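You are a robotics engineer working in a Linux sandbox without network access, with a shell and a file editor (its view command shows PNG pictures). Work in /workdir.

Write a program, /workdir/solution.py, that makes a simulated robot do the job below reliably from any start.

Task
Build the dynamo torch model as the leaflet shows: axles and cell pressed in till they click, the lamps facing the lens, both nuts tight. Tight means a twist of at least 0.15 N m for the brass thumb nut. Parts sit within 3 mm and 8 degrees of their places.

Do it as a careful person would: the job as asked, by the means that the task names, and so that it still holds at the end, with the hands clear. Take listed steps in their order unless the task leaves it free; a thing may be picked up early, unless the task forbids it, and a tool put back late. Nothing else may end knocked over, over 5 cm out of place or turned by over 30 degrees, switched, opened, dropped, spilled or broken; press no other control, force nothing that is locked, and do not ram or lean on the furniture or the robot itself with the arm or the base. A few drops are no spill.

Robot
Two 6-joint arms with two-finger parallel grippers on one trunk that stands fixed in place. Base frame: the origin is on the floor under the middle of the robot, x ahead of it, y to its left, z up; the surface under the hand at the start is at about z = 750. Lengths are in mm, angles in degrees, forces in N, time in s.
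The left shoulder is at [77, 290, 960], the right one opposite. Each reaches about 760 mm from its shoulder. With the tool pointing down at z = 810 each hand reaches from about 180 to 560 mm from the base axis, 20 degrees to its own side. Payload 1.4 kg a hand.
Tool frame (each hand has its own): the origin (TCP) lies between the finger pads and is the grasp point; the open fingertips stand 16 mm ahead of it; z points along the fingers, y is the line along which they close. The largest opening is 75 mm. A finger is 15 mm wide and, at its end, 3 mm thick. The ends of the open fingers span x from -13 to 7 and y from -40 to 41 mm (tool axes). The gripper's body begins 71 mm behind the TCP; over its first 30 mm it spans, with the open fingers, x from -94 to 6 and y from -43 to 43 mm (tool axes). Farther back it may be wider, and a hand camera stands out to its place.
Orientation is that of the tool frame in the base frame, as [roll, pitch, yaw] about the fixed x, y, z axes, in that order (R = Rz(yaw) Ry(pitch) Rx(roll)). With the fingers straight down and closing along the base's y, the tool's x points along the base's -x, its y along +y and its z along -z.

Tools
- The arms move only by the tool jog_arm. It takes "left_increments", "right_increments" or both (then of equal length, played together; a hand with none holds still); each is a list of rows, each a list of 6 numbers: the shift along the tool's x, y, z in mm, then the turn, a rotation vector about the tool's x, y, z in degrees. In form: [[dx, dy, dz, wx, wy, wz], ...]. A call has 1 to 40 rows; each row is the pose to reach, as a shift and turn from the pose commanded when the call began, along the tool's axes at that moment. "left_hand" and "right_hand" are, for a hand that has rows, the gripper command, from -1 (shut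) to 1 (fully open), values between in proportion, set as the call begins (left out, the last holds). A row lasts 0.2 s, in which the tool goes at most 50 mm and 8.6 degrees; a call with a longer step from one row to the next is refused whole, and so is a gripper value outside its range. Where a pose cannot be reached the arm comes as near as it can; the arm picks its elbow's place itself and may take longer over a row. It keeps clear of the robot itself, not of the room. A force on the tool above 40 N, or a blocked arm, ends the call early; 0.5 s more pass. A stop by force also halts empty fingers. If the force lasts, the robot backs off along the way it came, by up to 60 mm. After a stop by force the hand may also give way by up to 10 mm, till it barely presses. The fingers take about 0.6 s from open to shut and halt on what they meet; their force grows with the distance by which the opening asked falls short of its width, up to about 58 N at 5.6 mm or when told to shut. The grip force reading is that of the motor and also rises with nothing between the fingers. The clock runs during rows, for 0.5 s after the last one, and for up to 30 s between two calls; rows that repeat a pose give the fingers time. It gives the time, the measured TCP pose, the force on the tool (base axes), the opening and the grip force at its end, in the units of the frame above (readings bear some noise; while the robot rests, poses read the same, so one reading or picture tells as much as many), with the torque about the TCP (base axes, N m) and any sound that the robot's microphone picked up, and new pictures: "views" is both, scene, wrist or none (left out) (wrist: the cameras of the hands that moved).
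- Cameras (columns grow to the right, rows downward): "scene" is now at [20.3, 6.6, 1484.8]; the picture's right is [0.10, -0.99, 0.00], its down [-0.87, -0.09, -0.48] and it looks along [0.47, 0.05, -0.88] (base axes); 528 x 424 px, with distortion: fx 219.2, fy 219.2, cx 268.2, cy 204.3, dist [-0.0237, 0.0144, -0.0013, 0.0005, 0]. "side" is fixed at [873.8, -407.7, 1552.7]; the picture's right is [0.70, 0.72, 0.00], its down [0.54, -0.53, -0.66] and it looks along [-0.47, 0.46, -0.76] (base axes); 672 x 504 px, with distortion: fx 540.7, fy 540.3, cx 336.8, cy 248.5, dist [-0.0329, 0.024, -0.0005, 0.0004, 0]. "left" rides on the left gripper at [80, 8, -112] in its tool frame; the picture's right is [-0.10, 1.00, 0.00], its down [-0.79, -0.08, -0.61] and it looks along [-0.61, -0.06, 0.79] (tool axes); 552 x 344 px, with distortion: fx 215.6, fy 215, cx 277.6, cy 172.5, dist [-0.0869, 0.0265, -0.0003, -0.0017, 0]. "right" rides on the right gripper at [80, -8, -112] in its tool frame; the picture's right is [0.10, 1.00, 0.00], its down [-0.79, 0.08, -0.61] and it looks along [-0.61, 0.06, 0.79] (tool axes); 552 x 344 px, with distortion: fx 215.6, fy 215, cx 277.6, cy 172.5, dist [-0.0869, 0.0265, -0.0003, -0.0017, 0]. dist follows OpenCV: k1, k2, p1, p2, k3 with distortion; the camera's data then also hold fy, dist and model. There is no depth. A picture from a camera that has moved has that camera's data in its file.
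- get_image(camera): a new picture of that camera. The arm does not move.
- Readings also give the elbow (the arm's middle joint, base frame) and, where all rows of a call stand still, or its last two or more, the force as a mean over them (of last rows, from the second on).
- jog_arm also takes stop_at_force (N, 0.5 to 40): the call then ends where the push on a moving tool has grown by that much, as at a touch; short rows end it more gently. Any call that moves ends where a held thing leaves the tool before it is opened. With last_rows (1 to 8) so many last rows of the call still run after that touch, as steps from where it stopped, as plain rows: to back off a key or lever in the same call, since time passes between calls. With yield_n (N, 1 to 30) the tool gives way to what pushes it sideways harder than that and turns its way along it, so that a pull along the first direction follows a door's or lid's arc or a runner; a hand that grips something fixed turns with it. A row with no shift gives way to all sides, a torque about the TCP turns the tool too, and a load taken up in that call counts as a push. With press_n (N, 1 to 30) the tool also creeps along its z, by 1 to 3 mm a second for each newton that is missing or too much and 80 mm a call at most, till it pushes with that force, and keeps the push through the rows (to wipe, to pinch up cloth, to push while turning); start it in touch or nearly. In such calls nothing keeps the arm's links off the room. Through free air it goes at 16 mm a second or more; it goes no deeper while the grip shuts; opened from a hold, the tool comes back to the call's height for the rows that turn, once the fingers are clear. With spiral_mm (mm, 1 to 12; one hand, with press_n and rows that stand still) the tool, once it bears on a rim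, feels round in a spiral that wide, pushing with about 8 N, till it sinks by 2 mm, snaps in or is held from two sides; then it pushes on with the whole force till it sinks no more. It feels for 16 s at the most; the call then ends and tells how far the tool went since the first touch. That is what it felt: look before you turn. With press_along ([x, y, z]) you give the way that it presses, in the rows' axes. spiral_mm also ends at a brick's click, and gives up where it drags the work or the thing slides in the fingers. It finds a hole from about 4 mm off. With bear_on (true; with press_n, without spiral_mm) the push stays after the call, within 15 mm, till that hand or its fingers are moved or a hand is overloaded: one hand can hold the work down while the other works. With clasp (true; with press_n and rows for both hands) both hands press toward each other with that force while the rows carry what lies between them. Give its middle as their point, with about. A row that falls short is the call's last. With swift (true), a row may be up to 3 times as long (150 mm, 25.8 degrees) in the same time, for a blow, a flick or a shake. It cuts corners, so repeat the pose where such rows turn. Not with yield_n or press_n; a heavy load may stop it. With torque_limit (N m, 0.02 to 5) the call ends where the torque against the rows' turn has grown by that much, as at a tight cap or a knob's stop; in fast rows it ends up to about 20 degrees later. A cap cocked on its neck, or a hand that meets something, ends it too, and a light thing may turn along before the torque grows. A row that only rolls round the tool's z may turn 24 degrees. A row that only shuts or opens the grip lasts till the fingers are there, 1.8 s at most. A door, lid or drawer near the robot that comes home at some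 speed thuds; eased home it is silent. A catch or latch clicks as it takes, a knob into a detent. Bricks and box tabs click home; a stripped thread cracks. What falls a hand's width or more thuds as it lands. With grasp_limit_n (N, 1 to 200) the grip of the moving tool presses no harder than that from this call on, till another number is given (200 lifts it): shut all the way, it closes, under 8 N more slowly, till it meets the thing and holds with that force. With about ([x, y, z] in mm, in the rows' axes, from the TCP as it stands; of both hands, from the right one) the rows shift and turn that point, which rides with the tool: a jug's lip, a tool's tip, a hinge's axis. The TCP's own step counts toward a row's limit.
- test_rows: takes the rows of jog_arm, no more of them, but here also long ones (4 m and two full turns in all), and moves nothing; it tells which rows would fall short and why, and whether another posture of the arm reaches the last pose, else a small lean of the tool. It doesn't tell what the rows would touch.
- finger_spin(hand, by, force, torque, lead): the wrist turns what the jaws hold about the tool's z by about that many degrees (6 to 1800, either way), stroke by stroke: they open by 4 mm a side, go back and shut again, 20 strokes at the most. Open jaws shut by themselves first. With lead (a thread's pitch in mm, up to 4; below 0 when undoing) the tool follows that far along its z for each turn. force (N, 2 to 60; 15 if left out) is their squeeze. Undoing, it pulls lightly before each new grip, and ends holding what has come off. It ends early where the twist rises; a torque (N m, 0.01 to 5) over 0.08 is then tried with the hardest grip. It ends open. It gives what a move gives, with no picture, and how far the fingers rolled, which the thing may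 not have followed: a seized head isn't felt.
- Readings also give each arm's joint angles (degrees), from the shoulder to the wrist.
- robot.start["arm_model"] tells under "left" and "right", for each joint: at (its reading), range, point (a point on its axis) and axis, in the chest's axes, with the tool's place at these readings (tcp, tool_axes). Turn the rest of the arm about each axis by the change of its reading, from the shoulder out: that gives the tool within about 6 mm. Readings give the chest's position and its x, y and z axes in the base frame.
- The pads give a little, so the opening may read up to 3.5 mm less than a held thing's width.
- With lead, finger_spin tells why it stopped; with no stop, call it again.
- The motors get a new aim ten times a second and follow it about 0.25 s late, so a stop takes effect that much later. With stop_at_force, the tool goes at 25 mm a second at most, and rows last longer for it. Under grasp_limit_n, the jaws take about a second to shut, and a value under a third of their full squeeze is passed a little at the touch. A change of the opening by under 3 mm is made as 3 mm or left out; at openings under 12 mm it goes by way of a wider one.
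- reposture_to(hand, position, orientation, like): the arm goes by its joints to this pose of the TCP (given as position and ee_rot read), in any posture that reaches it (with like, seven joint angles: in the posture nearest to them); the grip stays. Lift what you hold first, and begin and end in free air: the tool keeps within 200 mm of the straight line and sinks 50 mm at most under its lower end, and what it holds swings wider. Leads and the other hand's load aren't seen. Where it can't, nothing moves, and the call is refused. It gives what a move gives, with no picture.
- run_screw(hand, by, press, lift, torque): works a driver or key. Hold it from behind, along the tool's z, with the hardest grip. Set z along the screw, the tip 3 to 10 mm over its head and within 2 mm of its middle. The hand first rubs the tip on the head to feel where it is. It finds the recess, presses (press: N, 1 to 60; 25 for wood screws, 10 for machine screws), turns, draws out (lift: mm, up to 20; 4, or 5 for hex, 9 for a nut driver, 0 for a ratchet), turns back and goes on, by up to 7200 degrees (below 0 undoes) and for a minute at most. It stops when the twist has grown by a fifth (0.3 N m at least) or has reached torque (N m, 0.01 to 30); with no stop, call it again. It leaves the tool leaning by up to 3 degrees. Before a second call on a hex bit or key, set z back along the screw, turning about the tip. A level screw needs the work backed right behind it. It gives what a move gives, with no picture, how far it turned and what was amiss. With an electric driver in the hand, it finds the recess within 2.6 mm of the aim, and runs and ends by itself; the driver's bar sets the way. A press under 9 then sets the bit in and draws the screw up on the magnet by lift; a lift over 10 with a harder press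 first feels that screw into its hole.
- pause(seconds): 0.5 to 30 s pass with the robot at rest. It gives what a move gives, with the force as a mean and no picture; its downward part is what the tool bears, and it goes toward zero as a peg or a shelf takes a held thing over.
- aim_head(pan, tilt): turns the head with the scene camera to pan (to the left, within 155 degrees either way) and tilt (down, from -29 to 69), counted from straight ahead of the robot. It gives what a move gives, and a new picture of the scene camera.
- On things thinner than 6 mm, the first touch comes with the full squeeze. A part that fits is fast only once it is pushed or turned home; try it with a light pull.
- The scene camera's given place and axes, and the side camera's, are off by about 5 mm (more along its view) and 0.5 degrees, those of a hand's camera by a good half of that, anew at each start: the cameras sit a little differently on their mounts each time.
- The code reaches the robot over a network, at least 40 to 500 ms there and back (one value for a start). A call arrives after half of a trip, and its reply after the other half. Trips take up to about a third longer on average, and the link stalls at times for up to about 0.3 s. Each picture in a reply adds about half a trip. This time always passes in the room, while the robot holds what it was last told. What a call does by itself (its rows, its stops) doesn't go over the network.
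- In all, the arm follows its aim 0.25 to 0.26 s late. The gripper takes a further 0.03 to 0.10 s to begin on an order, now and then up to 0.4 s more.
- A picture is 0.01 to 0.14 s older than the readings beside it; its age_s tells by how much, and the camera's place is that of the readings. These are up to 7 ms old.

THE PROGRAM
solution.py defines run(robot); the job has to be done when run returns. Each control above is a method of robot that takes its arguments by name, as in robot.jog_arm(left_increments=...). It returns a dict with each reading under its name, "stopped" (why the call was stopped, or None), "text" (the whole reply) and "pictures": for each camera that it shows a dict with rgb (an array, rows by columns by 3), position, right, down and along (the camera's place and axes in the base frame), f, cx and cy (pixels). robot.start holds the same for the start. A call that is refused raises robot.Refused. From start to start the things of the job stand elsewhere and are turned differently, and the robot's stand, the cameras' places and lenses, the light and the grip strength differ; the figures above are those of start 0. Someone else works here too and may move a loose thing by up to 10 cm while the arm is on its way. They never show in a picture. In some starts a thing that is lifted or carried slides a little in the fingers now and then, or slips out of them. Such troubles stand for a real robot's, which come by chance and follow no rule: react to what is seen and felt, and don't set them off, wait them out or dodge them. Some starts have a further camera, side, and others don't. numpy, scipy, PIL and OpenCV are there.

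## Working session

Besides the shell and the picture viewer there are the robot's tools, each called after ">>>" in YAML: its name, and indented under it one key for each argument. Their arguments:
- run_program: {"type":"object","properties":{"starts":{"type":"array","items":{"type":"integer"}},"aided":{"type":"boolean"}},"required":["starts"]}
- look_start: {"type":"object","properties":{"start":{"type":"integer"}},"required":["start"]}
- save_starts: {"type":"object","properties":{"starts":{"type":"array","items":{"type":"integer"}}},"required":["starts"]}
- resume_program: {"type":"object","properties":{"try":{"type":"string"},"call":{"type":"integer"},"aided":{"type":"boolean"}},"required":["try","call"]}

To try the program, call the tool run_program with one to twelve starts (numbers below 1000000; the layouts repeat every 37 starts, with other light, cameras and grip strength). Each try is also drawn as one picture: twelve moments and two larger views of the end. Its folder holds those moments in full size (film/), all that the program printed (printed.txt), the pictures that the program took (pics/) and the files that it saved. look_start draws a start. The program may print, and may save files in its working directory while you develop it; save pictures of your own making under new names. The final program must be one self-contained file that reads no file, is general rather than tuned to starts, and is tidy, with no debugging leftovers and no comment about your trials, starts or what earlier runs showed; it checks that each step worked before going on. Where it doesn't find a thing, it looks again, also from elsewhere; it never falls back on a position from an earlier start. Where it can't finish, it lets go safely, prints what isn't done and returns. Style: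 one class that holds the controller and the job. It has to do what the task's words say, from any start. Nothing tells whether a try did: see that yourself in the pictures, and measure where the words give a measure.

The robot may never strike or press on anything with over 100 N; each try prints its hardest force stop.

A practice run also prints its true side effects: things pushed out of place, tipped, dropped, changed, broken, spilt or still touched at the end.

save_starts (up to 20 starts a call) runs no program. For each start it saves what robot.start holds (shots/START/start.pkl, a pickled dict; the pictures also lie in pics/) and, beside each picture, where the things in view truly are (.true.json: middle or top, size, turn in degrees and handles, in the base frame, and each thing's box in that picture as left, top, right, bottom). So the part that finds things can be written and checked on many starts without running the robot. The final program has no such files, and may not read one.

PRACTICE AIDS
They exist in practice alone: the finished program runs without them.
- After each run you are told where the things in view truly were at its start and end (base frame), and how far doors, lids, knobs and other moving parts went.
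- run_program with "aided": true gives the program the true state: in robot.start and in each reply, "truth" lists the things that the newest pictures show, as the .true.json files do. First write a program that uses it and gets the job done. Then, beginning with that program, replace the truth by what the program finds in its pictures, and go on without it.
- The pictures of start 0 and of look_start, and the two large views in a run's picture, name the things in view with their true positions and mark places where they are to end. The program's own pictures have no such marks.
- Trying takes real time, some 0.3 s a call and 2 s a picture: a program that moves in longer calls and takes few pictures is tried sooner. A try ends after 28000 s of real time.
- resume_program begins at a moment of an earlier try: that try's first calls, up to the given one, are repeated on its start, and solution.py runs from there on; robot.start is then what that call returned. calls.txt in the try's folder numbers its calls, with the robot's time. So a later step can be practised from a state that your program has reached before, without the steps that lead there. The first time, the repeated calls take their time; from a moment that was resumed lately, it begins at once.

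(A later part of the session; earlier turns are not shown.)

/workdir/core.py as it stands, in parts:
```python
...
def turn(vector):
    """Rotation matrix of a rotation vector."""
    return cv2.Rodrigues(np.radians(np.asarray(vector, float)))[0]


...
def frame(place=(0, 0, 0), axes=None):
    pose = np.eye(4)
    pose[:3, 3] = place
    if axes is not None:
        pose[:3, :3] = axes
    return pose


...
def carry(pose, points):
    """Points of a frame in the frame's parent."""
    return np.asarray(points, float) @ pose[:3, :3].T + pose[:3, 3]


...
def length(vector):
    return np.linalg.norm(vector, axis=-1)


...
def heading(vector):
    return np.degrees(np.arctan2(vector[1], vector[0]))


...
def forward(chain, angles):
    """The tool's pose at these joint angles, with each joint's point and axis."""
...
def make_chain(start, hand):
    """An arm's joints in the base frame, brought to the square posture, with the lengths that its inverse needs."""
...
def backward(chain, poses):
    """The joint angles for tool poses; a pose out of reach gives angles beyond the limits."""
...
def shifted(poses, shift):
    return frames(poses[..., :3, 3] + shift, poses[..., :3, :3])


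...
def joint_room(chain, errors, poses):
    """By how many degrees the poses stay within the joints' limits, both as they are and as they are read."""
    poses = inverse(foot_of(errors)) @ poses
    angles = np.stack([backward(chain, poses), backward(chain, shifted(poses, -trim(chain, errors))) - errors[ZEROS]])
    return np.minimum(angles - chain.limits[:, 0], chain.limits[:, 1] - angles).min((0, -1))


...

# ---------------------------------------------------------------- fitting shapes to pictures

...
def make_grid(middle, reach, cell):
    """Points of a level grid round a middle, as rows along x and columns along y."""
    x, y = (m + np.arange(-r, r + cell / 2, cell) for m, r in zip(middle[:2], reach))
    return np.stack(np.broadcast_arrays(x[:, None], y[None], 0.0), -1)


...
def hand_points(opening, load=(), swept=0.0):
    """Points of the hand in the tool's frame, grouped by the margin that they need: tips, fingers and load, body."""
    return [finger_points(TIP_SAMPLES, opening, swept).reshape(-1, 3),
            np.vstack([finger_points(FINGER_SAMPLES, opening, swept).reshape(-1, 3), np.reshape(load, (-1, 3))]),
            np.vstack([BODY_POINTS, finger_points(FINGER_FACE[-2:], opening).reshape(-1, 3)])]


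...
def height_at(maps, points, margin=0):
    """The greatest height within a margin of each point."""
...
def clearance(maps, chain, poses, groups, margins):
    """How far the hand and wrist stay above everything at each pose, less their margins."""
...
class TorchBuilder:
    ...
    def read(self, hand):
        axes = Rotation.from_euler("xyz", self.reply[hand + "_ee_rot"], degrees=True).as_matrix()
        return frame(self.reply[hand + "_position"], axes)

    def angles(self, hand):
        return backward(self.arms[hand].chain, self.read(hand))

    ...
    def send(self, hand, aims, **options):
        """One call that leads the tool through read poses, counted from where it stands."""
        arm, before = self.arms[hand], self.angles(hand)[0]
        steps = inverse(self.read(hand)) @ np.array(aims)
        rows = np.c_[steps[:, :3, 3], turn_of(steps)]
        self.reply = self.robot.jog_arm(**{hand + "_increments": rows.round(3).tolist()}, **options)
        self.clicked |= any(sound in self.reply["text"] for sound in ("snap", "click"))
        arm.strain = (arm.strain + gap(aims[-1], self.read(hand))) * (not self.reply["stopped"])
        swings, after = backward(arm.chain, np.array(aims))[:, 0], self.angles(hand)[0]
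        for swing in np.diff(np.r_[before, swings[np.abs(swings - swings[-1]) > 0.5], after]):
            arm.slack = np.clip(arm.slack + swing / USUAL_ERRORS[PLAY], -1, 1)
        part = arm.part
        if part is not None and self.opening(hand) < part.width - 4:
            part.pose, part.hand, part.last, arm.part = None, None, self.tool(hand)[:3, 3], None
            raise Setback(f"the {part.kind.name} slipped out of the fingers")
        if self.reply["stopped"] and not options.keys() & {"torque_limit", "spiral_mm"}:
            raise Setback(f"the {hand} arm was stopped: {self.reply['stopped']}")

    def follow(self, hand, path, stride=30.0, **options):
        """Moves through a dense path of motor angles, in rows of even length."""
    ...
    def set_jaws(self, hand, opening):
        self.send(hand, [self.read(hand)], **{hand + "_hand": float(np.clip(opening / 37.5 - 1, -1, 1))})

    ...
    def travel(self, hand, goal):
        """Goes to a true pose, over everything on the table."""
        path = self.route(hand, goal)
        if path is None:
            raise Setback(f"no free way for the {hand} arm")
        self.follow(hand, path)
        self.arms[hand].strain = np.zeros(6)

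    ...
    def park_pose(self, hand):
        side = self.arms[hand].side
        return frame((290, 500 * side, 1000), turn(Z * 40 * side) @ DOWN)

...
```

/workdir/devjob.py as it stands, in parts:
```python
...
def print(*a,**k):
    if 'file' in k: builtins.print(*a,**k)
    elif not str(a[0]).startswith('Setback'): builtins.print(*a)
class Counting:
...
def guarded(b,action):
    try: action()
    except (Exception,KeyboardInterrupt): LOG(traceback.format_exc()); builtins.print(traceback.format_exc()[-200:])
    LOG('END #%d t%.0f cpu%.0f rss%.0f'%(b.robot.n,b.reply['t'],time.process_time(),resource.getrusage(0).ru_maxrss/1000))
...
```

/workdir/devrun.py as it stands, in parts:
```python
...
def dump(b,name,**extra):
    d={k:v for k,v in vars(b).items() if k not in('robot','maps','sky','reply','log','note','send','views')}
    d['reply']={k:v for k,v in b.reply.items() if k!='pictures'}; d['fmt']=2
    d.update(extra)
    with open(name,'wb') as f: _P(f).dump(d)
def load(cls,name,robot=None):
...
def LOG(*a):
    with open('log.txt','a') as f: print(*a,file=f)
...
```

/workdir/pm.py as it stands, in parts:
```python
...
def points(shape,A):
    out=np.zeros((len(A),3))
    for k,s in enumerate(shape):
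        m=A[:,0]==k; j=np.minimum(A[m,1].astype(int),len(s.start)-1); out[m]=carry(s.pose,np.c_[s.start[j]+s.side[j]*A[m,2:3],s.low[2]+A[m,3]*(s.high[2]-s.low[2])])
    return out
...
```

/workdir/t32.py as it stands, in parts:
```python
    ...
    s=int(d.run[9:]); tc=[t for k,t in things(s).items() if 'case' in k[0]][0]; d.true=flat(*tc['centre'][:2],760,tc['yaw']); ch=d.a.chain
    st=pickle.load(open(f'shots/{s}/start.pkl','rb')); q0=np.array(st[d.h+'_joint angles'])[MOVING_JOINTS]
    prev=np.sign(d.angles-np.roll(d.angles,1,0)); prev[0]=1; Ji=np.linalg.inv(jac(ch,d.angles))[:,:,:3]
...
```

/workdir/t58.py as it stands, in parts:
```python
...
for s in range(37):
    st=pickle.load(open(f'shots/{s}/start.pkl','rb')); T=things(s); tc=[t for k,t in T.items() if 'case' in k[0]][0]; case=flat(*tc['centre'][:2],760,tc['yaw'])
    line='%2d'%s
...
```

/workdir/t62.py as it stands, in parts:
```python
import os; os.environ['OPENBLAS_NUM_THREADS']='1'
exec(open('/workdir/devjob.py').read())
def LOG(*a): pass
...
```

View /workdir/v/m.png

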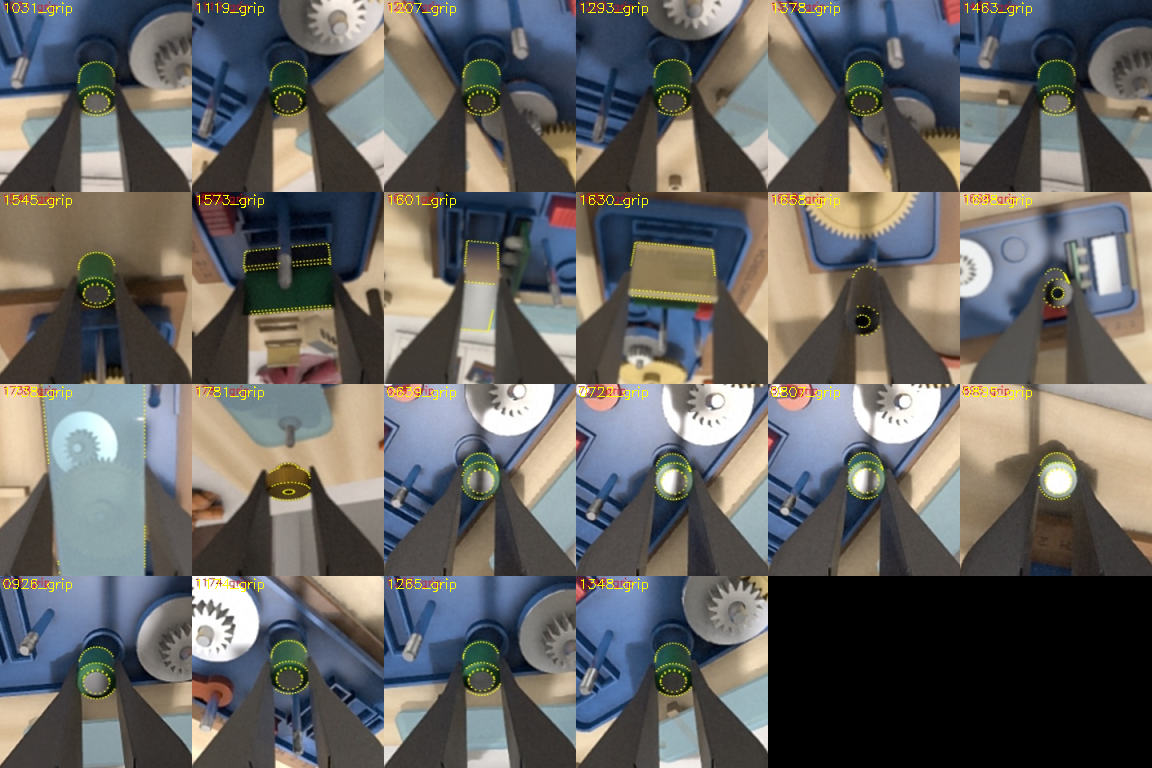

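```bash
cd /workdir && show(){ echo "== $1 step $2"; awk -v a="STEP $2 " -v b="STEP $(($2+1)) " '$0~a{p=1} $0~b{p=0} p' runs/044_start$1/log.txt | grep -E "lean|grip|peck|ENGAGED|pressed|SETB|case" | sed -E 's/peck aim \[[^]]*\] at//; s/ +/ /g; s/ \([^)]*\)//; s/ -?0\.[0-9]? ?\]$/]/;s/\[ /[/g' | tr '\n' ' ' | cut -c1-1300; echo; }; show 5 7; show 29 7; show 36 7; show 0 7; show 5 8; show 23 8; show 13 5; show 29 5; show 22 13
```

```text
== 5 step 7
 #620 lean 0.61 [2.46 -0.39] tilt 2.8 [2]  #622 grip 0.53 n145 [-0.8 0.5 -0.4 0. 0.2 -0. ] slid 0.59   [-0.4 -0.1 1.1]  [0.7 -1.4 0.6]  [-0.7 -0.6 -0.1]  [0.7 0.2 0.1]  [-0.1 0.8 0.4]  [-1.2 0.1 -0.2]  [2.9 0.9 0.3]  [1.8 2.1 -0.2]  [-0.5 -1.1 -0.2] #701 SETBACK the yellow gear did not go in  #707 lean 0.67 [-1.33 -0.83] tilt 1.7 [1]  #709 grip 0.37 n100 [0.5 0.5 -0.1 -0. 0. -0. ] slid 0.51 [1.8 -0.1 -3.6 0. 2.5]  [2.1 -0.1 -0.8]  [0.9 0.4 -0.2]  [0.4 -0.3 0.1]  [0.2 -0.2 0.2]  [0. 0.4 -0.1]  [-0.3 0.1 0.3]  [1.4 -1.8 -0.1]  [-0.5 -1.3 0.1]  [-0.2 -0. 0.] #793 SETBACK the yellow gear did not go in  #799 lean 0.64 [0.88 -0.15] tilt 1.0 [2]  #801 grip 0.46 n126 [-0. -0.5 -0.3 -0. -0.1 -0. ] slid 0.58 [0.8 -0.6 -2.7 0. 0.5]  ENGAGED 0 [0.1 -0.2 -3.7 0.1 0.2]  #815 pressed [0.2 -1.4 0.6 -0. -0.1] 

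== 29 step 7
 #756 case 0.72 [-2.2 1.4 0. 0.3 -0.]  #758 case 0.68 [2.1 0.8 0.5 -0. 0.]  #758 lean 0.76 [-0.9 -0.83] tilt 1.3 [2]  #760 grip 0.57 n156 [-0.4 0.4 -0.2 -0. -0.1 0. ] slid 0.59   #760 case 0.79 [1. -1.4 -1.3 -0.2 0.1]  [-1. -3. 1.8]  [0.5 -1.4 0.5]  [0.2 -0.3 0.5]  [-0. 0.2 0.4]  [-1. -0.3 -0.5]  [1.1 0.7 0.]  [1.1 0.6 -0.2]  [0.4 0.7 0.]  [0.9 0.5 -0.2] #844 SETBACK the yellow gear did not go in  #850 lean 0.73 [3.89 -6.58] tilt 8.0 [8]  #852 grip 0.50 n138 [0.6 0.2 -0.4 0. -0.2 -0. ] slid 0.63 [2. -0. -4. 0. -2.7]  [1.2 -0.7 -0.6]  [1.4 0.1 0.]  ENGAGED 2 [0.2 -0.8 -4.5 -0.2 0.1]  #890 pressed [0.1 -5.4 0.5 -0.1 0.1] 

== 36 step 7
 #750 lean 0.71 [0.28 0.09] tilt 0.3 [2]  #752 grip 0.51 n144 [1. 0.1 -0.4 -0.1 0.4 0. ] slid 0.59   [-0.1 0.2 1.1]  [0.2 -0.6 -0.1]  [-1.3 -0.4 0.1]  [-0.2 0.4 -0.2]  [1.2 -1.1 0.1]  [-1.2 1.5 0.3]  [2.1 0.5 0.1]  [0.6 -2.2 0.3]  [1. 1.5 -0.] #832 SETBACK the yellow gear did not go in  #838 lean 0.78 [-0.04 -0.75] tilt 0.7 [2]  #840 grip 0.43 n120 [0.5 0.8 -0.2 -0.1 0.1 0. ] slid 0.56 [1.8 0.3 -3.2 -0. 1.7]  #840 case 0.81 [2.1 -0.4 0.3 0.3 -0.2]  [2.1 -0.1 -0.6]  [1.8 0.1 -0.1]  [0.7 -0.1 -0.2]  [0.4 0.1 -0.3]  [-0.9 -0.3 -0.1]  [-0. -2. 0.3]  [1. 1.4 -0.1]  [0.1 0.5 -0.1]  [0.6 1. -0.3] #923 SETBACK the yellow gear did not go in  #927 case 0.77 [-2. 0.7 -0.3 -0.3 0.3]  #929 lean 0.66 [3.49 -0.27] tilt 3.8 [3]  #931 grip 0.42 n117 [0.2 -0.7 -0.1 0.1 0.4 -0. ] slid 0.45   [1.1 0.3 0.9]  [-0.2 -0.2 -0.5]  [-0.1 -1.7 0.2]  ENGAGED 3 [0. 2. -3.5 0. 0.3]  #972 pressed [3.2 2.6 -0.5 0. -0.1]  #993 grip 0.53 n27 [-1.5 0.2 -0. -0. 4.9 0.1] slid 0.54   #1027 grip 0.72 n36 [0.4 -0. 0. -0. 1.3 0. ] slid 0.80   #1060 grip 0.54 n27 [0. 0. -0. -0. 0.2 0. ] slid 0.67 [1. -0. -2.4 0. 1.8]  ENGAGED 0 [-1.5 -0. -3.7 0. 0.1]  #1071 pressed [-0.4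 0.1 -0.8 -0.1 0.1]  #1090 grip 0.61 n57 [0.1 0.4 0. -0. 0. 0.1] slid 0.62   #1121 grip 0.54 n44 [-0.7 0. 0. -0. -0.2 -0. ] slid 0.65 [-0.3 0.1 -0.2 -0. -

== 0 step 7
 #501 lean 0.70 [1.05 -0.5 ] tilt 1.3 [0]  #503 grip 0.43 n86 [1.7 -0.3 -0.2 0. 0.3 0. ] slid 0.57 [2.5 0.1 -2.7 -0.1 0.8]  [1.6 1. 0.2]  [1.4 -0.8 0.7]  [0.6 0.4 0.]  [0.1 -0.2 0.5]  [-0.7 -0.3 0.]  [-0.2 0.9 -0.2]  [1. -1.5 0.2]  [-0.2 0.1 0.7]  [-0.7 -1.3 -0.4] #583 SETBACK the yellow gear did not go in  #589 lean 0.72 [3.1 2.51] tilt 4.3 [4]  #591 grip 0.42 n84 [0.1 -0.2 -0.2 0. 0.3 0. ] slid 0.60 [1.1 0.2 -3.2 -0.1 0.5]  ENGAGED 0 [-0.3 -0.4 -3.1 0.1 0.1]  #605 pressed [2.3 3. 0.1 0.3 -0.2]  #627 grip 0.52 n26 [-0. 0.1 -0. -0. 0. 0. ] slid 0.71 [-1.2 0.1 1.7 0. -5.]  ENGAGED 0 [-0.7 0.5 -3.7 0.2 -0.]  #638 pressed [-1. 0.2 -0.7 -0.2 -0.2]  #658 grip 0.64 n63 [0.8 0.1 -0. -0. -0.1 -0. ] slid 0.64   #689 grip 0.67 n55 [-0.2 -0.3 -0. -0. -0.1 -0.1] slid 0.96 [2.4 -0.2 -4.7 0. 1.1]  #719 grip 0.45 n44 [-0.5 -0.2 -0. -0. -0. -0. ] slid 0.47   [-0.5 -1. -2.2]  [1.1 0.2 1.9]  [-0.5 -1.4 -0.5]  [0.2 -0.2 -1.6]  [-0.5 0.5 0.4]  [-0.1 -0.9 -1.5]  [0.2 -1.2 -0.9]  [0.5 0.6 0.9]  [0.2 -0.9 -0.8] #807 SETBACK the cell did not go in  #811 grip 0.46 n44 [-0.7 0. -0. -0. -0.1 0. ] slid 0.48   [-0.3 -0.5 -1.4]  [0.1 0.3 1.6]  [0.2 -0.1 0.6]  [0.3 -0. 1.8]  [-0.7 0.1 -0.4]  [0.4 -0.9 -0.7]  [0.4 0.5 -0.6]  [-0.2 1. -0.1]  [0.4 -1.1 -0.4] #896 SETBACK the cell did not go in  #900 grip 0.40 n38

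== 5 step 8
 #840 lean 0.59 [-2.62 4.27] tilt 5.3 [2]  #842 grip 0.45 n36 [1.3 -0.1 0. 0. 0. -0. ] slid 0.45   [0.4 0.2 2.6]  [0.3 0.2 0.3]  [-0.4 0.1 0.3]  [0.7 1. 0.2]  [0.3 0.7 1.3]  [-0.8 -0.5 -0.5]  [-0.4 1.2 -0.5]  [1.5 -1.3 -0.1]  [-0.6 -2. -0.2] #923 SETBACK the white pinion did not go in  #929 lean 0.74 [2.3 0.56] tilt 2.7 [2]  #931 grip 0.50 n40 [-0.4 0.1 0. 0. 0. -0. ] slid 0.51   ENGAGED 0 [-0.7 -0. -3.4 -0.1 0.]  #946 pressed [0.6 -0.5 -1.2 0. -0.4] 

== 23 step 8
 #677 case 0.77 [-0.2 -2. 0.7 -0.1 -0.2]  #679 lean 0.59 [-3.82 3.12] tilt 5.1 []  #681 grip 0.43 n35 [-1.8 0. -0. 0. 0. 0. ] slid 0.44   [0.2 -0.4 -0.3]  [0.1 0.7 -0.7]  [-0.1 -1.1 -0.3]  [-0.7 0.1 0.]  [1.9 -1.2 -0.3]  [1.2 0.3 0.1]  [-0.4 1.8 0.1]  [1.2 -2. -0.4]  [-1.5 -0.7 0.4] #760 SETBACK the white pinion did not go in  #766 case 0.71 [-1.7 -0.9 0.8 -0.1 0.1]  #766 lean 0.56 [-2.98 5.24] tilt 6.4 []  #768 grip 0.42 n35 [0.1 -0. 0. 0. -0. 0. ] slid 0.49   [0.2 -0.4 -0.1]  [-0.7 0.3 0.1]  [0.5 -2.1 0.5]  [1.5 1.8 0.2]  [0.7 0.7 -0.3]  [0.1 -0.8 -0.]  [-0.2 1.9 0.2]  [-0.8 -1.6 -0.6]  [2.1 -0.7 -0.1] #848 SETBACK the white pinion did not go in  #854 lean 0.78 [2.14 0.33] tilt 2.5 []  #856 grip 0.44 n36 [-0. 0.1 0. 0. -0. -0. ] slid 0.47   ENGAGED 0 [0.2 0.6 -5.8 0. 0.2]  #870 pressed [2.2 0.4 0.3 -0. -0.1] 

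== 13 step 5
 #406 lean 0.68 [0.7 0.74] tilt 1.1 [0]  #408 grip 0.70 n224 [0.2 -0. -0.5 -0.2 0. 0.3] slid 0.74   ENGAGED 0 [-0.7 0.8 -5.9 0.1 0.4] #425 SETBACK row 3 steps farther than a row can; nothing moved  #429 grip 0.43 n136 [0.4 -0.2 -0. -0. 0.3 -0.3] slid 0.50   #459 lean 0.50 [-1.24 1.63] tilt 2.2 [3]  #461 grip 0.71 n224 [0.1 -0.1 -0.5 -0.1 0.2 0. ] slid 0.81 [1.1 -0.1 -2.6 -0. 1.3]  [2. -0.9 -0.6]  [1.5 -1. -0.]  [1.1 -0.4 -0.1]  [0.7 -0.1 0.1]  [-0.2 -0.1 -0.1]  [-0.7 1.3 0.]  [0.8 -2.2 -0.1]  [0.2 -1.2 -0.]  [-0.5 -0.9 -0.3] #546 SETBACK the lever did not go in  #552 lean 0.79 [4.26 -1.53] tilt 4.7 [5]  #554 grip 0.77 n240 [0.1 -0. -0.4 -0.1 0. 0.2] slid 0.80   [0.9 -0.8 0.4]  ENGAGED 1 [-0.2 0. -3.2 -0. -0.1]  #582 pressed [0.6 -0.2 0.4 0. -0.]  #603 lean 0.74 [0.34 -0.33] tilt 0.6 [0]  #605 grip 0.50 n138 [0.7 -0.2 -0.3 -0. 0.3 -0. ] slid 0.57   [0.2 -0.1 1.2]  ENGAGED 1 [-0.4 -0.1 -3. 0. -0.1]  #628 pressed [-0.5 -1.6 -0.3 -0.1 -0.]  #638 case 0.67 [-1.7 1. 0.3 0. 0.1] #641 SETBACK the switch is no longer where it was  #660 grip 0.51 n27 [-0.9 -0.2 0. 0. -0.1 -0. ] slid 0.60 [-0.9 -0.2 1.7 0. -3.4]  #660 case 0.64 [-0.7 2.6 -0.2 0. 0.]  ENGAGED 0 [0.8 0.1 -3.7 -0. -0.1]  #672 pressed [1.2 -0. -0.2 0.1 0.1]  #686 grip 0.51 n48 [-1.1 -0.1 -0.1 -0. -0. -0. ] slid 0.70 [2.5 0.1 -4

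== 29 step 5
#460 SETBACK the lever is no longer where it was  #478 grip 0.73 n125 [-0.6 -0. -0.2 0.2 -0.3 0.1] slid 0.76   #508 case 0.81 [-0.6 2. -1.2 0.1 0.2]  #508 lean 0.67 [-0.13 0.03] tilt 0.1 [0]  #510 grip 0.76 n248 [-0.6 0.1 -0.4 -0.1 0.1 0.1] slid 0.77   [1. -0.4 -1.1]  [0.1 -0. 0.1]  [-0.2 0.2 0.1]  [0.1 -2. 0.1]  [-0.5 1. -0.1]  [1.3 -1.7 -0.1]  [-0.2 -1. 0.4]  [-0.9 -0.2 0.]  [2.1 1.3 -0.2] #593 SETBACK the lever did not go in  #597 grip 0.53 n174 [0.1 -0. -0.1 -0. -0.2 -0. ] slid 0.56   #628 lean 0.76 [3.62 -1.32] tilt 4.1 [4]  #630 grip 0.80 n257 [0.1 0.2 0. -0.1 0.7 0.1] slid 0.80   [1.6 -1.1 1.]  ENGAGED 1 [0.2 -0.1 -3.4 -0.1 -0.]  #657 pressed [1.7 -0.2 -0.9 0. -0.] 

== 22 step 13
 #1464 grip 0.39 n27 [-1.5 -0. -0. 0.1 -0.1 -0.4] slid 0.67 [0.8 0. 0.7 0. -5.3]  [1.5 1.4 -2.3]  [0.9 0.6 0.1]  [0.4 -0. 0.1]  [-0.5 0.7 0.2]  [-0.2 -0.2 0.1]  [0.9 0.2 0.1]  [0.5 -0.8 -1.6]  [-1.1 -0. -1.6]  [-0.2 -0.5 -1.2] #1549 SETBACK the lens did not go in  #1553 grip 0.71 n70 [1. 0. 0.1 0.1 -1.3 -0.2] slid 0.80 [-0.1 0. 1.8 0. -2.2]  [0.3 0.5 -0.5]  [0.7 -0.5 0.1]  [0.6 0.4 0.2]  [-1.1 0.7 -0.2]  [0.7 -0.8 -1.6]  [-0. -0.4 0.5]  [0.4 -0.6 -1.]  [-0.2 -0.5 -1.2]  [-1.6 0.6 0.1] #1637 SETBACK the lens did not go in  #1641 grip 0.65 n63 [0.8 -0.1 -0. 0.1 0.6 -0.2] slid 0.75 [3.6 -0. -1.6 0. 6.3]  [0.4 1.4 0.9]  [0.8 -0. -0.1]  [-0.2 -0.2 -0.3]  [-1.1 0.9 0.1]  [1.2 -0.6 -0.1]  [0.3 -1.2 0.1]  [-0.2 0.9 0.2]  if not and self.push_home(hand, seat, step)):  self.move_by(hand, gap(nudge(tool @ grip, step) @ inverse(grip), tool), 2) 
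```

```bash
cd /workdir && grep -h -o "stopped in row[^|]*" runs/0{2,3,4}*/log.txt | sed -E 's/[0-9.]+/N/g' | sort | uniq -c | sort -rn | head -8 | cut -c1-330
cat >> devjob.py <<'E'
START=int(os.getcwd().split('start')[-1]) if '_start' in os.getcwd() else None
def warm(robot,run='044',cls=None):
    """the state after the stock of an earlier run of this start, at time 0"""
    f=sorted(glob.glob('/workdir/runs/%s_start%d/st/s*.pkl'%(run,START)))[0]
    b=load(cls or B,f,Counting(robot)); b.setbacks=0
    for hand,arm in b.arms.items(): arm.strain=np.zeros(6); arm.command=b.read(hand)
    for hand,arm in b.arms.items(): b.follow(hand,np.linspace(b.angles(hand),backward(arm.chain,b.park_pose(hand)),40))
    return b
E
python - <<'E'
s=open('/workdir/devjob.py').read()
s=s.replace("            s.n+=1\n","            s.n+=1\n            with open('calls.pkl','ab') as f: pickle.dump((s.n,k,a,{x:y for x,y in out.items() if x not in('pictures','arm_model')}),f)\n",1)
s+='''
def calls(run):
    out=[]
    with open('/workdir/runs/%s/calls.pkl'%run,'rb') as f:
        try:
            while True: out.append(pickle.load(f))
        except EOFError: return out
'''
open('/workdir/devjob.py','w').write(s)
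E
cat > solution.py <<'E'
import os; os.environ['OPENBLAS_NUM_THREADS']='1'; exec(open('/workdir/devjob.py').read())
CAP=12
def run(robot):
    pickle.dump({k:v for k,v in robot.start.items() if k!='pictures'},open('start.pkl','wb'))
    b=warm(robot); R=b.robot
    hand='right' if START%2 else 'left'
    def jog(rows,**o): b.reply=R.jog_arm(**{hand+'_increments':rows},**o)
    def job():
        arm=b.arms[hand]; b.set_jaws(hand,0)
        spots=carry(b.board,make_grid((7,0),(150,360),10).reshape(-1,3)); spots=spots[height_at(b.maps,spots,30)<BOARD_TOP+1]
        r=length((spots-arm.chain.points[0])[:,:2])
        for n,(want,pitch) in enumerate(((300,0),(450,0),(540,28))):
            ok=[]
            for p in spots[np.argsort(np.abs(r-want))][:200]:
                T=frame(p,turn(Z*heading(p-arm.chain.points[0]))@turn(-Y*pitch)@DOWN)@frame((0,0,-16))
                if joint_room(arm.chain,arm.errors,shifted(T,np.array([[0,0,-30],[0,0,25]]))).min()>4 and clearance(b.maps,arm.chain,shifted(T,10*Z)[None],hand_points(0),ROOMY)[0]>0: ok=[T]; break
            if not ok: continue
            b.travel(hand,shifted(T,12*Z)); LOG('#%d PRESS'%R.n,want,pitch)
            def base(step,k=2):
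                A=b.read(hand)[:3,:3]; s=np.r_[np.array(step[:3])@A,np.array(step[3:])@A]; jog([(s*(i+1)/k).tolist() for i in range(k)])
            for _ in range(7): base([0,0,-6,0,0,0])
            for i in range(6):
                for sg in (1,-2,1): base(np.eye(6)[i]*sg*(5 if i<3 else 3))
            for _ in range(4): base([0,0,6,0,0,0])
            LOG('#%d SPECIAL'%R.n)
            if n==0: jog([[0]*6]*5,press_n=9,spiral_mm=5)
            if n==1: jog([[0]*6]*10,press_n=15)
            if n==2: jog([[0,0,4*k,0,0,0] for k in range(1,12)],stop_at_force=6)
            LOG(b.reply['text'])
            jog([[0]*6]); base([0,0,50,0,0,0],5); jog([[0]*6])
            b.reply=R.reposture_to(hand=hand,position=b.reply[hand+'_position'],orientation=b.reply[hand+'_ee_rot'],like=b.reply[hand+'_joint angles'])
            jog([[0]*6]); arm.strain=np.zeros(6)
        for k in range(5): base([60,0,20,0,0,0],4)
        LOG(b.reply['text']); base([-60,0,0,0,0,0],4); jog([[0]*6])
    guarded(b,job)
E
python -c "exec(open('solution.py').read()); print('ok')"
```

```text
     11 stopped in row N (left hand): the torque grew by the amount asked; the commanded pose is now the measured one
      8 stopped in row N (right hand): it sank and bears again, or is held from two sides; the commanded pose is now the measured one
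      5 stopped in row N (left hand): it sank and bears again, or is held from two sides; the commanded pose is now the measured one
      4 stopped in row N (right hand): the force on the tool passed its limit at N N (the readings are from after the stop); the commanded pose is now the measured one
      3 stopped in row N (right hand): the held thing left the tool; the commanded pose is now the measured one
      2 stopped in row N (left hand): the held thing left the tool; the commanded pose is now the measured one
ok
```

>>> run_program:
  starts: [4,5,7]

```text
start 4: the program ran to its end; ended at 178 s after 118 calls; force stops 0; side effects: none; picture: runs/045_start4/film.png
truly, at the start (base frame, mm): torch model case middle [455.0, 45.0, 805.0], turned -90.0 degrees; toothed lever middle [366.0, 313.0, 765.0], turned -90.0 degrees; black pinion middle [265.0, 375.0, 761.0], turned 90.0 degrees; copper coil middle [492.0, 260.0, 766.0], turned -90.0 degrees; model flywheel middle [606.0, 237.0, 766.0], turned 126.0 degrees; short white pinion middle [443.0, 293.0, 767.0], turned 176.0 degrees; yellow gear middle [546.0, 363.0, 769.0], turned 93.0 degrees; red switch block middle [318.0, -134.0, 770.0], turned 136.0 degrees; lamp board middle [397.0, -191.0, 780.0], turned -156.0 degrees; model reflector middle [446.0, -260.0, 778.0], turned 79.0 degrees; model lens middle [437.0, -295.0, 780.0], turned -90.0 degrees; spacer sleeve middle [483.0, -165.0, 784.0], turned 140.0 degrees; spacer sleeve middle [489.0, -216.0, 784.0], turned 33.0 degrees; clear cover middle [592.0, 45.0, 776.0], turned -90.0 degrees; steel axle middle [587.0, -170.0, 787.0], turned -90.0 degrees; steel axle middle [587.0, -225.0, 787.0], turned -90.0 degrees
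truly, at the end (base frame, mm): torch model case middle [455.0, 45.0, 805.0], turned -90.0 degrees; toothed lever middle [366.0, 313.0, 765.0], turned -90.0 degrees; black pinion middle [265.0, 375.0, 761.0], turned 90.0 degrees; copper coil middle [492.0, 260.0, 766.0], turned -90.0 degrees; model flywheel middle [606.0, 237.0, 766.0], turned 126.0 degrees; short white pinion middle [443.0, 293.0, 767.0], turned 176.0 degrees; yellow gear middle [546.0, 363.0, 769.0], turned 93.0 degrees; red switch block middle [318.0, -134.0, 770.0], turned 136.0 degrees; lamp board middle [397.0, -191.0, 780.0], turned -156.0 degrees; model reflector middle [446.0, -260.0, 778.0], turned 79.0 degrees; model lens middle [437.0, -295.0, 780.0], turned -90.0 degrees; spacer sleeve middle [483.0, -165.0, 784.0], turned 140.0 degrees; spacer sleeve middle [489.0, -216.0, 784.0], turned 33.0 degrees; clear cover middle [592.0, 45.0, 776.0], turned -90.0 degrees; steel axle middle [587.0, -170.0, 787.0], turned -90.0 degrees; steel axle middle [587.0, -225.0, 787.0], turned -90.0 degrees

start 5: the program ran to its end; ended at 158 s after 118 calls; force stops 0; side effects: none; picture: runs/045_start5/film.png
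truly, at the start (base frame, mm): torch model case middle [459.0, 137.0, 805.0], turned -91.0 degrees; toothed lever middle [373.0, 406.0, 765.0], turned -91.0 degrees; black pinion middle [378.0, 550.0, 761.0], turned 169.0 degrees; copper coil middle [594.0, 335.0, 766.0], turned 156.0 degrees; model flywheel middle [332.0, 215.0, 766.0], turned 97.0 degrees; short white pinion middle [583.0, 273.0, 767.0], turned -13.0 degrees; yellow gear middle [498.0, 416.0, 769.0], turned -18.0 degrees; red switch block middle [341.0, -57.0, 770.0], turned -28.0 degrees; lamp board middle [438.0, -76.0, 780.0], turned -91.0 degrees; model reflector middle [494.0, -149.0, 778.0], turned 30.0 degrees; model lens middle [437.0, -202.0, 780.0], turned -91.0 degrees; spacer sleeve middle [553.0, -80.0, 784.0], turned -6.0 degrees; spacer sleeve middle [308.0, -151.0, 784.0], turned -96.0 degrees; clear cover middle [596.0, 136.0, 776.0], turned -91.0 degrees; steel axle middle [588.0, -79.0, 787.0], turned -91.0 degrees; steel axle middle [587.0, -134.0, 787.0], turned -91.0 degrees
truly, at the end (base frame, mm): torch model case middle [459.0, 137.0, 805.0], turned -91.0 degrees; toothed lever middle [373.0, 406.0, 765.0], turned -91.0 degrees; black pinion middle [378.0, 550.0, 761.0], turned 169.0 degrees; copper coil middle [594.0, 335.0, 766.0], turned 156.0 degrees; model flywheel middle [332.0, 215.0, 766.0], turned 97.0 degrees; short white pinion middle [583.0, 273.0, 767.0], turned -13.0 degrees; yellow gear middle [498.0, 416.0, 769.0], turned -18.0 degrees; red switch block middle [341.0, -57.0, 770.0], turned -28.0 degrees; lamp board middle [438.0, -76.0, 780.0], turned -91.0 degrees; model reflector middle [494.0, -149.0, 778.0], turned 30.0 degrees; model lens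 middle [437.0, -202.0, 780.0], turned -91.0 degrees; spacer sleeve middle [553.0, -80.0, 784.0], turned -6.0 degrees; spacer sleeve middle [308.0, -151.0, 784.0], turned -96.0 degrees; clear cover middle [596.0, 136.0, 776.0], turned -91.0 degrees; steel axle middle [588.0, -79.0, 787.0], turned -91.0 degrees; steel axle middle [587.0, -134.0, 787.0], turned -91.0 degrees

start 7: the program ran to its end; ended at 166 s after 118 calls; force stops 0; side effects: none; picture: runs/045_start7/film.png
truly, at the start (base frame, mm): torch model case middle [355.0, 45.0, 805.0], turned -90.0 degrees; toothed lever middle [266.0, 313.0, 765.0], turned -90.0 degrees; black pinion middle [218.0, 404.0, 772.0], turned 89.0 degrees; copper coil middle [392.0, 260.0, 766.0], turned -90.0 degrees; model flywheel middle [492.0, 248.0, 766.0], turned 104.0 degrees; short white pinion middle [367.0, 325.0, 767.0], turned -90.0 degrees; yellow gear middle [467.0, 365.0, 769.0], turned -90.0 degrees; red switch block middle [251.0, -97.0, 770.0], turned 160.0 degrees; lamp board middle [393.0, -156.0, 780.0], turned 115.0 degrees; model reflector middle [330.0, -354.0, 768.0], turned 111.0 degrees; model lens middle [337.0, -295.0, 780.0], turned -90.0 degrees; spacer sleeve middle [458.0, -173.0, 784.0], turned 78.0 degrees; spacer sleeve middle [512.0, -287.0, 784.0], turned 91.0 degrees; clear cover middle [492.0, 45.0, 776.0], turned -90.0 degrees; steel axle middle [487.0, -170.0, 787.0], turned -90.0 degrees; steel axle middle [487.0, -225.0, 787.0], turned -90.0 degrees
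truly, at the end (base frame, mm): torch model case middle [355.0, 45.0, 805.0], turned -90.0 degrees; toothed lever middle [266.0, 313.0, 765.0], turned -90.0 degrees; black pinion middle [218.0, 404.0, 772.0], turned 89.0 degrees; copper coil middle [392.0, 260.0, 766.0], turned -90.0 degrees; model flywheel middle [492.0, 248.0, 766.0], turned 104.0 degrees; short white pinion middle [367.0, 325.0, 767.0], turned -90.0 degrees; yellow gear middle [467.0, 365.0, 769.0], turned -90.0 degrees; red switch block middle [251.0, -97.0, 770.0], turned 160.0 degrees; lamp board middle [394.0, -156.0, 780.0], turned 115.0 degrees; model reflector middle [330.0, -354.0, 768.0], turned 111.0 degrees; model lens middle [337.0, -295.0, 780.0], turned -90.0 degrees; spacer sleeve middle [458.0, -173.0, 784.0], turned 78.0 degrees; spacer sleeve middle [512.0, -287.0, 784.0], turned 91.0 degrees; clear cover middle [492.0, 45.0, 776.0], turned -90.0 degrees; steel axle middle [487.0, -170.0, 787.0], turned -90.0 degrees; steel axle middle [487.0, -225.0, 787.0], turned -90.0 degrees
```

```bash
cd /workdir; grep -vE "^(left_|right_|chest|head|t:)" runs/045_start5/log.txt | cut -c1-330; cat > t66.py <<'E'
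import os; os.environ['OPENBLAS_NUM_THREADS']='1'
exec(open('/workdir/devjob.py').read())
def rd(r,h): return frame(r[h+'_position'],Rotation.from_euler('xyz',r[h+'_ee_rot'],degrees=True).as_matrix())
def jac(chain,q):
    T,p,a=forward(chain,q); return np.c_[np.cross(a,T[:3,3]-p)/1000,a]  # rows joints
def track(run,h):
    st=pickle.load(open('runs/%s/start.pkl'%run,'rb')); ch=make_chain(st,h); C=rd(st,h); out=[]
    for n,k,a,r in calls(run):
        if k=='reposture_to': C=frame(a['position'],Rotation.from_euler('xyz',a['orientation'],degrees=True).as_matrix())
        elif h+'_increments' in a:
            s=np.array(a[h+'_increments'][-1],float); C=C@frame(s[:3],turn(s[3:]))
            if r['stopped']: C=rd(r,h)
        else: continue
        q=backward(ch,rd(r,h)); w=np.r_[r[h+'_wrist_force'],r[h+'_ft_torque']]
        out.append(Record(n=n,k=k,a=a,r=r,q=q,dq=backward(ch,C)-q,tau=jac(ch,q)@w,w=w,C=C,d=gap(C,rd(r,h)),qr=np.array(r[h+'_joint angles'])[MOVING_JOINTS],ch=ch))
    return out
if __name__=='__main__':
    for run,h in (('045_start4','left'),('045_start5','right'),('045_start7','right')):
        D=track(run,h); first=[d.n for d in D if 'press_n' in d.a][0]; E=[d for d in D if 4<d.n<first]
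        dq=np.array([d.dq for d in E]); tau=np.array([d.tau for d in E])
        for j in range(6):
            A=np.c_[np.radians(dq[:,j]),np.ones(len(E))]; c=np.linalg.lstsq(A,tau[:,j],rcond=None)[0]; print(run,j,'K %.1f off %.2f res %.2f span %.2f'%(c[0],c[1],(A@c-tau[:,j]).std(),tau[:,j].std()))
    for d in D[2:45]: print(d.n,d.d.round(1),d.w,d.dq)
E
python t66.py
```

```text
#4 PRESS 300 0
#33 SPECIAL
right joints allow a turn about the tool's z of: [120.0, -120.0]
the right tool went since the first touch: [-0.5, 0.4, 0.1]
#40 PRESS 450 0
#69 SPECIAL
right joints allow a turn about the tool's z of: [120.0, -120.0]
#76 PRESS 540 28
#105 SPECIAL
   #106 jog_arm t144 {'stop_at_force': 6} | stopped in row 4 (right hand): the force on the tool changed by as much as was asked; the commanded pose now lies on the row's line, as far along as the tool got
right joints allow a turn about the tool's z of: [120.0, -120.0]
stopped in row 4 (right hand): the force on the tool changed by as much as was asked; the commanded pose now lies on the row's line, as far along as the tool got
   #113 jog_arm t152 {} | right hand out of reach, approached as far as the arm can: row 3 (row 3: the arm is stretched; short by 3.0 mm and 0.0 degrees)
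   #114 jog_arm t153 {} | right hand out of reach, approached as far as the arm can: row 1 (row 1: the arm is stretched; short by 14.0 mm and 0.0 degrees)
   #115 jog_arm t154 {} | right hand out of reach, approached as far as the arm can: row 1 (row 1: the arm is stretched; short by 15.0 mm and 0.0 degrees)
   #116 jog_arm t155 {} | right hand out of reach, approached as far as the arm can: row 1 (row 1: the arm is stretched; short by 14.0 mm and 0.0 degrees)
right hand out of reach, approached as far as the arm can: row 1 (row 1: the arm is stretched; short by 14.0 mm and 0.0 degrees)
right joints allow a turn about the tool's z of: [130.0, -110.0]
END #118 t158 cpu1 rss125
045_start4 0 K -45.5 off -0.02 res 0.13 span 0.16
045_start4 1 K -71.9 off -0.43 res 0.42 span 1.84
045_start4 2 K -89.3 off 0.35 res 0.40 span 0.93
045_start4 3 K -8.8 off 0.03 res 0.15 span 0.35
045_start4 4 K 1.3 off 0.01 res 0.10 span 0.10
045_start4 5 K -5.2 off -0.01 res 0.04 span 0.04
045_start5 0 K -6.3 off -0.05 res 0.20 span 0.20
045_start5 1 K -76.1 off 0.07 res 0.45 span 1.73
045_start5 2 K -64.6 off -0.49 res 0.33 span 0.78
045_start5 3 K -11.7 off -0.06 res 0.20 span 0.46
045_start5 4 K -7.3 off 0.01 res 0.10 span 0.10
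045_start5 5 K -3.7 off 0.00 res 0.03 span 0.04
045_start7 0 K -12.6 off -0.05 res 0.14 span 0.14
045_start7 1 K -76.2 off 0.03 res 0.53 span 1.79
045_start7 2 K -65.3 off -0.34 res 0.43 span 0.86
045_start7 3 K -10.1 off 0.04 res 0.23 span 0.43
045_start7 4 K 1.4 off -0.08 res 0.09 span 0.09
045_start7 5 K -2.4 off 0.01 res 0.03 span 0.03
4 [-3.5 -0.3 -2.2 -0.4  0.4 -0. ] [ 0.8   0.6   0.    0.    0.   -0.03] [ 0.39  0.34  0.2  -0.05 -0.11  0.41]
5 [-2.1 -0.2 -1.7 -0.3  0.3 -0.1] [-0.6  -0.1  -0.4   0.06  0.02 -0.03] [ 0.2   0.34  0.03  0.02 -0.1   0.32]
6 [-1.4  0.1 -2.4 -0.4  0.4 -0. ] [ 0.    0.   -0.4  -0.02  0.03 -0.02] [ 0.15  0.64 -0.24  0.1  -0.11  0.17]
7 [-1.2 -0.7 -5.2 -0.4  0.4 -0. ] [-0.2   0.1   2.9   0.02 -0.02  0.01] [ 0.04  0.98  0.01 -0.49 -0.11  0.06]
8 [ -1.3  -0.6 -10.8  -0.4   0.4  -0. ] [-0.2  -1.1   7.9  -0.06  0.04 -0.02] [ 0.07  1.82  0.26 -1.58 -0.11  0.09]
9 [ -1.6  -0.7 -16.5  -0.2   0.3  -0. ] [ 0.5  -0.6  10.6  -0.07  0.02  0.  ] [ 0.1   2.52  0.75 -2.97 -0.1   0.12]
10 [ -2.   -0.4 -22.   -0.1   0.2   0.1] [-0.7  -1.2  16.7  -0.1   0.01  0.02] [ 0.2   3.31  1.03 -4.14 -0.1   0.12]
11 [ -1.5  -0.5 -27.7  -0.    0.1  -0. ] [-1.2  -2.   19.2  -0.09  0.01  0.03] [ 0.11  4.18  1.25 -5.33 -0.09  0.13]
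12 [  2.3   0.  -27.8   0.2  -0.2   0.1] [-1.2  -1.2  18.7   0.07 -0.1  -0.01] [-0.28  4.27  0.95 -5.49  0.03 -0.36]
13 [ -5.1  -1.3 -28.1   0.1   0.8  -0.2] [ 1.8  -0.2  20.7  -0.09  0.02  0.03] [ 0.21  4.05  1.75 -5.45 -0.71  0.43]
14 [ -1.6  -0.5 -28.    0.3   0.6  -0. ] [ 0.2   0.   18.3  -0.05  0.01  0.02] [-0.16  4.21  1.32 -5.45 -0.69 -0.14]
15 [ -1.1   3.8 -28.    1.1   0.1  -0.1] [-1.1  -1.5  17.6   0.06 -0.12 -0.02] [ 0.13  4.04  1.29 -6.17 -0.74  0.26]
16 [ -2.1  -5.1 -28.   -0.2   0.4  -0. ] [-0.1   0.6  20.4  -0.13  0.01 -0.03] [-0.3   3.85  2.09 -5.52 -0.2  -0.28]
17 [ -0.9  -1.  -28.    0.    0.2  -0.2] [-0.4  -1.5  18.8  -0.01 -0.05  0.05] [-0.09  4.21  1.3  -5.41 -0.19  0.13]
18 [ -1.6  -0.5 -23.2   0.2   0.1  -0. ] [-0.2  -0.7  15.5   0.02 -0.04 -0.02] [ 0.08  3.28  1.4  -4.78 -0.18  0.1 ]
19 [ -1.4  -0.9 -32.9   0.2   0.1  -0.1] [-1.3  -1.9  23.5   0.05 -0.03  0.02] [ 0.01  4.82  1.69 -6.61 -0.18  0.13]
20 [ -1.5  -0.9 -28.3   0.2   0.1  -0.1] [-0.1  -0.8  18.8   0.02 -0.01  0.04] [ 0.02  4.05  1.62 -5.77 -0.18  0.14]
21 [ -1.9  -0.  -28.2   0.7   0.3  -0. ] [-0.4  -0.4  19.9  -0.14  0.06  0.04] [-0.09  4.05  1.84 -6.27 -0.71 -0.03]
22 [ -1.2  -1.5 -28.    0.1  -0.   -0.1] [-1.   -1.4  16.8   0.1  -0.06 -0.03] [-0.01  3.82  1.68 -5.62 -0.04  0.13]
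23 [ -1.9  -0.9 -28.    0.6   0.3  -0.1] [ 1.   -0.3  20.5   0.14 -0.08  0.04] [-0.1   3.8   1.93 -6.05 -0.56 -0.02]
24 [ -2.3  -0.9 -28.3   0.3   0.7  -0.1] [-0.5  -2.1  18.7   0.04 -0.08 -0.03] [-0.15  4.1   1.47 -5.44 -0.75 -0.04]
25 [ -0.6  -0.7 -27.9   0.5  -0.7  -0.1] [ 0.3  -0.5  20.   -0.09  0.07  0.02] [ 0.14  3.62  2.26 -6.68  0.26  0.2 ]
26 [ -1.8  -0.4 -27.8   0.8   0.4   0. ] [-1.6 -1.  18.4  0.1 -0.1  0. ] [-0.15  3.77  1.9  -6.09 -0.75 -0.18]
27 [ -1.1  -1.  -28.1   0.4   0.2   0.5] [-1.2  -0.9  19.8   0.11 -0.08 -0.01] [-0.04  3.96  1.68 -5.84 -0.35 -0.57]
28 [ -1.6  -0.9 -28.2   0.7   0.3  -0.8] [-0.2  -0.5  16.9   0.03 -0.1   0.  ] [-0.27  3.74  2.09 -6.3  -0.64  0.5 ]
29 [ -0.8  -1.3 -28.    0.6   0.1   0.3] [-0.5  -1.4  19.7   0.05 -0.12  0.02] [-0.17  3.76  1.96 -6.15 -0.43 -0.51]
30 [ -1.3  -1.2 -22.5   0.6   0.1   0.3] [-0.7  -1.3  14.9   0.07 -0.05 -0.02] [-0.09  2.84  1.87 -5.14 -0.43 -0.43]
31 [ -1.3  -1.2 -16.8   0.6   0.1   0.2] [ 0.   -0.4  11.2   0.05 -0.09  0.  ] [-0.11  1.93  1.72 -4.07 -0.43 -0.35]
32 [ -1.1  -1.4 -11.2   0.4   0.1   0.2] [ 0.8   0.2   8.2   0.02 -0.06 -0.01] [-0.12  1.22  1.28 -2.72 -0.34 -0.35]
33 [-1.4 -1.1 -5.6  0.2  0.3  0.1] [0.4  0.5  4.6  0.02 0.   0.  ] [-0.07  0.53  0.8  -1.37 -0.35 -0.21]
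34 [ 0.5 -2.2 -4.8  1.5  1.8 -0.3] [ 0.8  -1.8   8.4   0.01 -0.08  0.  ] [-1.43  0.29  0.99 -1.52 -2.34 -1.16]
35 [ 0.5 -2.2 -4.9  1.5  1.8 -0.3] [ 2.8  -1.3   7.7   0.04 -0.04 -0.03] [-1.44  0.39  0.88 -1.4  -2.34 -1.17]
36 [ 7.7 -6.4  9.3  0.8  0.3 -0.2] [ 0.3  -0.1  -0.3   0.04  0.    0.01] [-2.02 -1.67  0.    1.28 -0.71 -1.85]
37 [ 7.5 -6.3  9.3  0.8  0.3 -0.1] [-0.1  -0.5   0.1  -0.03 -0.01  0.02] [-1.97 -1.67  0.    1.29 -0.71 -1.9 ]
38 [-1.1  0.5 -0.3  0.   0.2 -0. ] [ 0.3   0.4  -0.1  -0.02 -0.01  0.01] [ 0.1   0.08 -0.01  0.02 -0.21  0.1 ]
39 [-0.7  0.4 -0.2  0.1  0.2 -0. ] [-0.9  -0.2   0.4   0.01  0.01  0.01] [ 0.04  0.01  0.05 -0.07 -0.2   0.04]
40 [-3.  -0.8 -1.5 -0.2  0.2  0.1] [ 0.   -0.2  -0.9  -0.04  0.03 -0.04] [ 0.28 -0.16  0.7  -0.32 -0.07  0.13]
41 [-2.9 -1.6 -3.2 -0.3  0.2  0. ] [-0.1  -1.2   1.1  -0.03 -0.03 -0.01] [ 0.21 -0.06  0.94 -0.55 -0.08  0.17]
42 [-1.9 -1.  -1.7 -0.   0.1  0. ] [-0.5  -1.1   0.   -0.01  0.02 -0.01] [ 0.14 -0.29  0.97 -0.66 -0.06  0.1 ]
43 [-2.4 -1.8 -5.6 -0.3  0.2  0. ] [ 0.9  -0.2   2.4   0.01 -0.02  0.  ] [ 0.15  0.17  1.06 -0.9  -0.08  0.11]
44 [ -2.   -2.  -11.2  -0.4   0.2   0. ] [ 0.4  -0.4   4.6  -0.02  0.    0.02] [ 0.1   0.8   1.19 -1.56 -0.09  0.06]
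45 [ -1.8  -1.9 -16.8  -0.4   0.2   0. ] [ 0.2   0.2   5.2  -0.01  0.04  0.01] [ 0.08  1.37  1.41 -2.35 -0.09  0.04]
46 [ -2.2  -1.9 -22.6  -0.5   0.3   0. ] [ 0.    1.3   7.6  -0.08 -0.01  0.03] [ 0.12  2.05  1.49 -3.01 -0.09  0.08]
```

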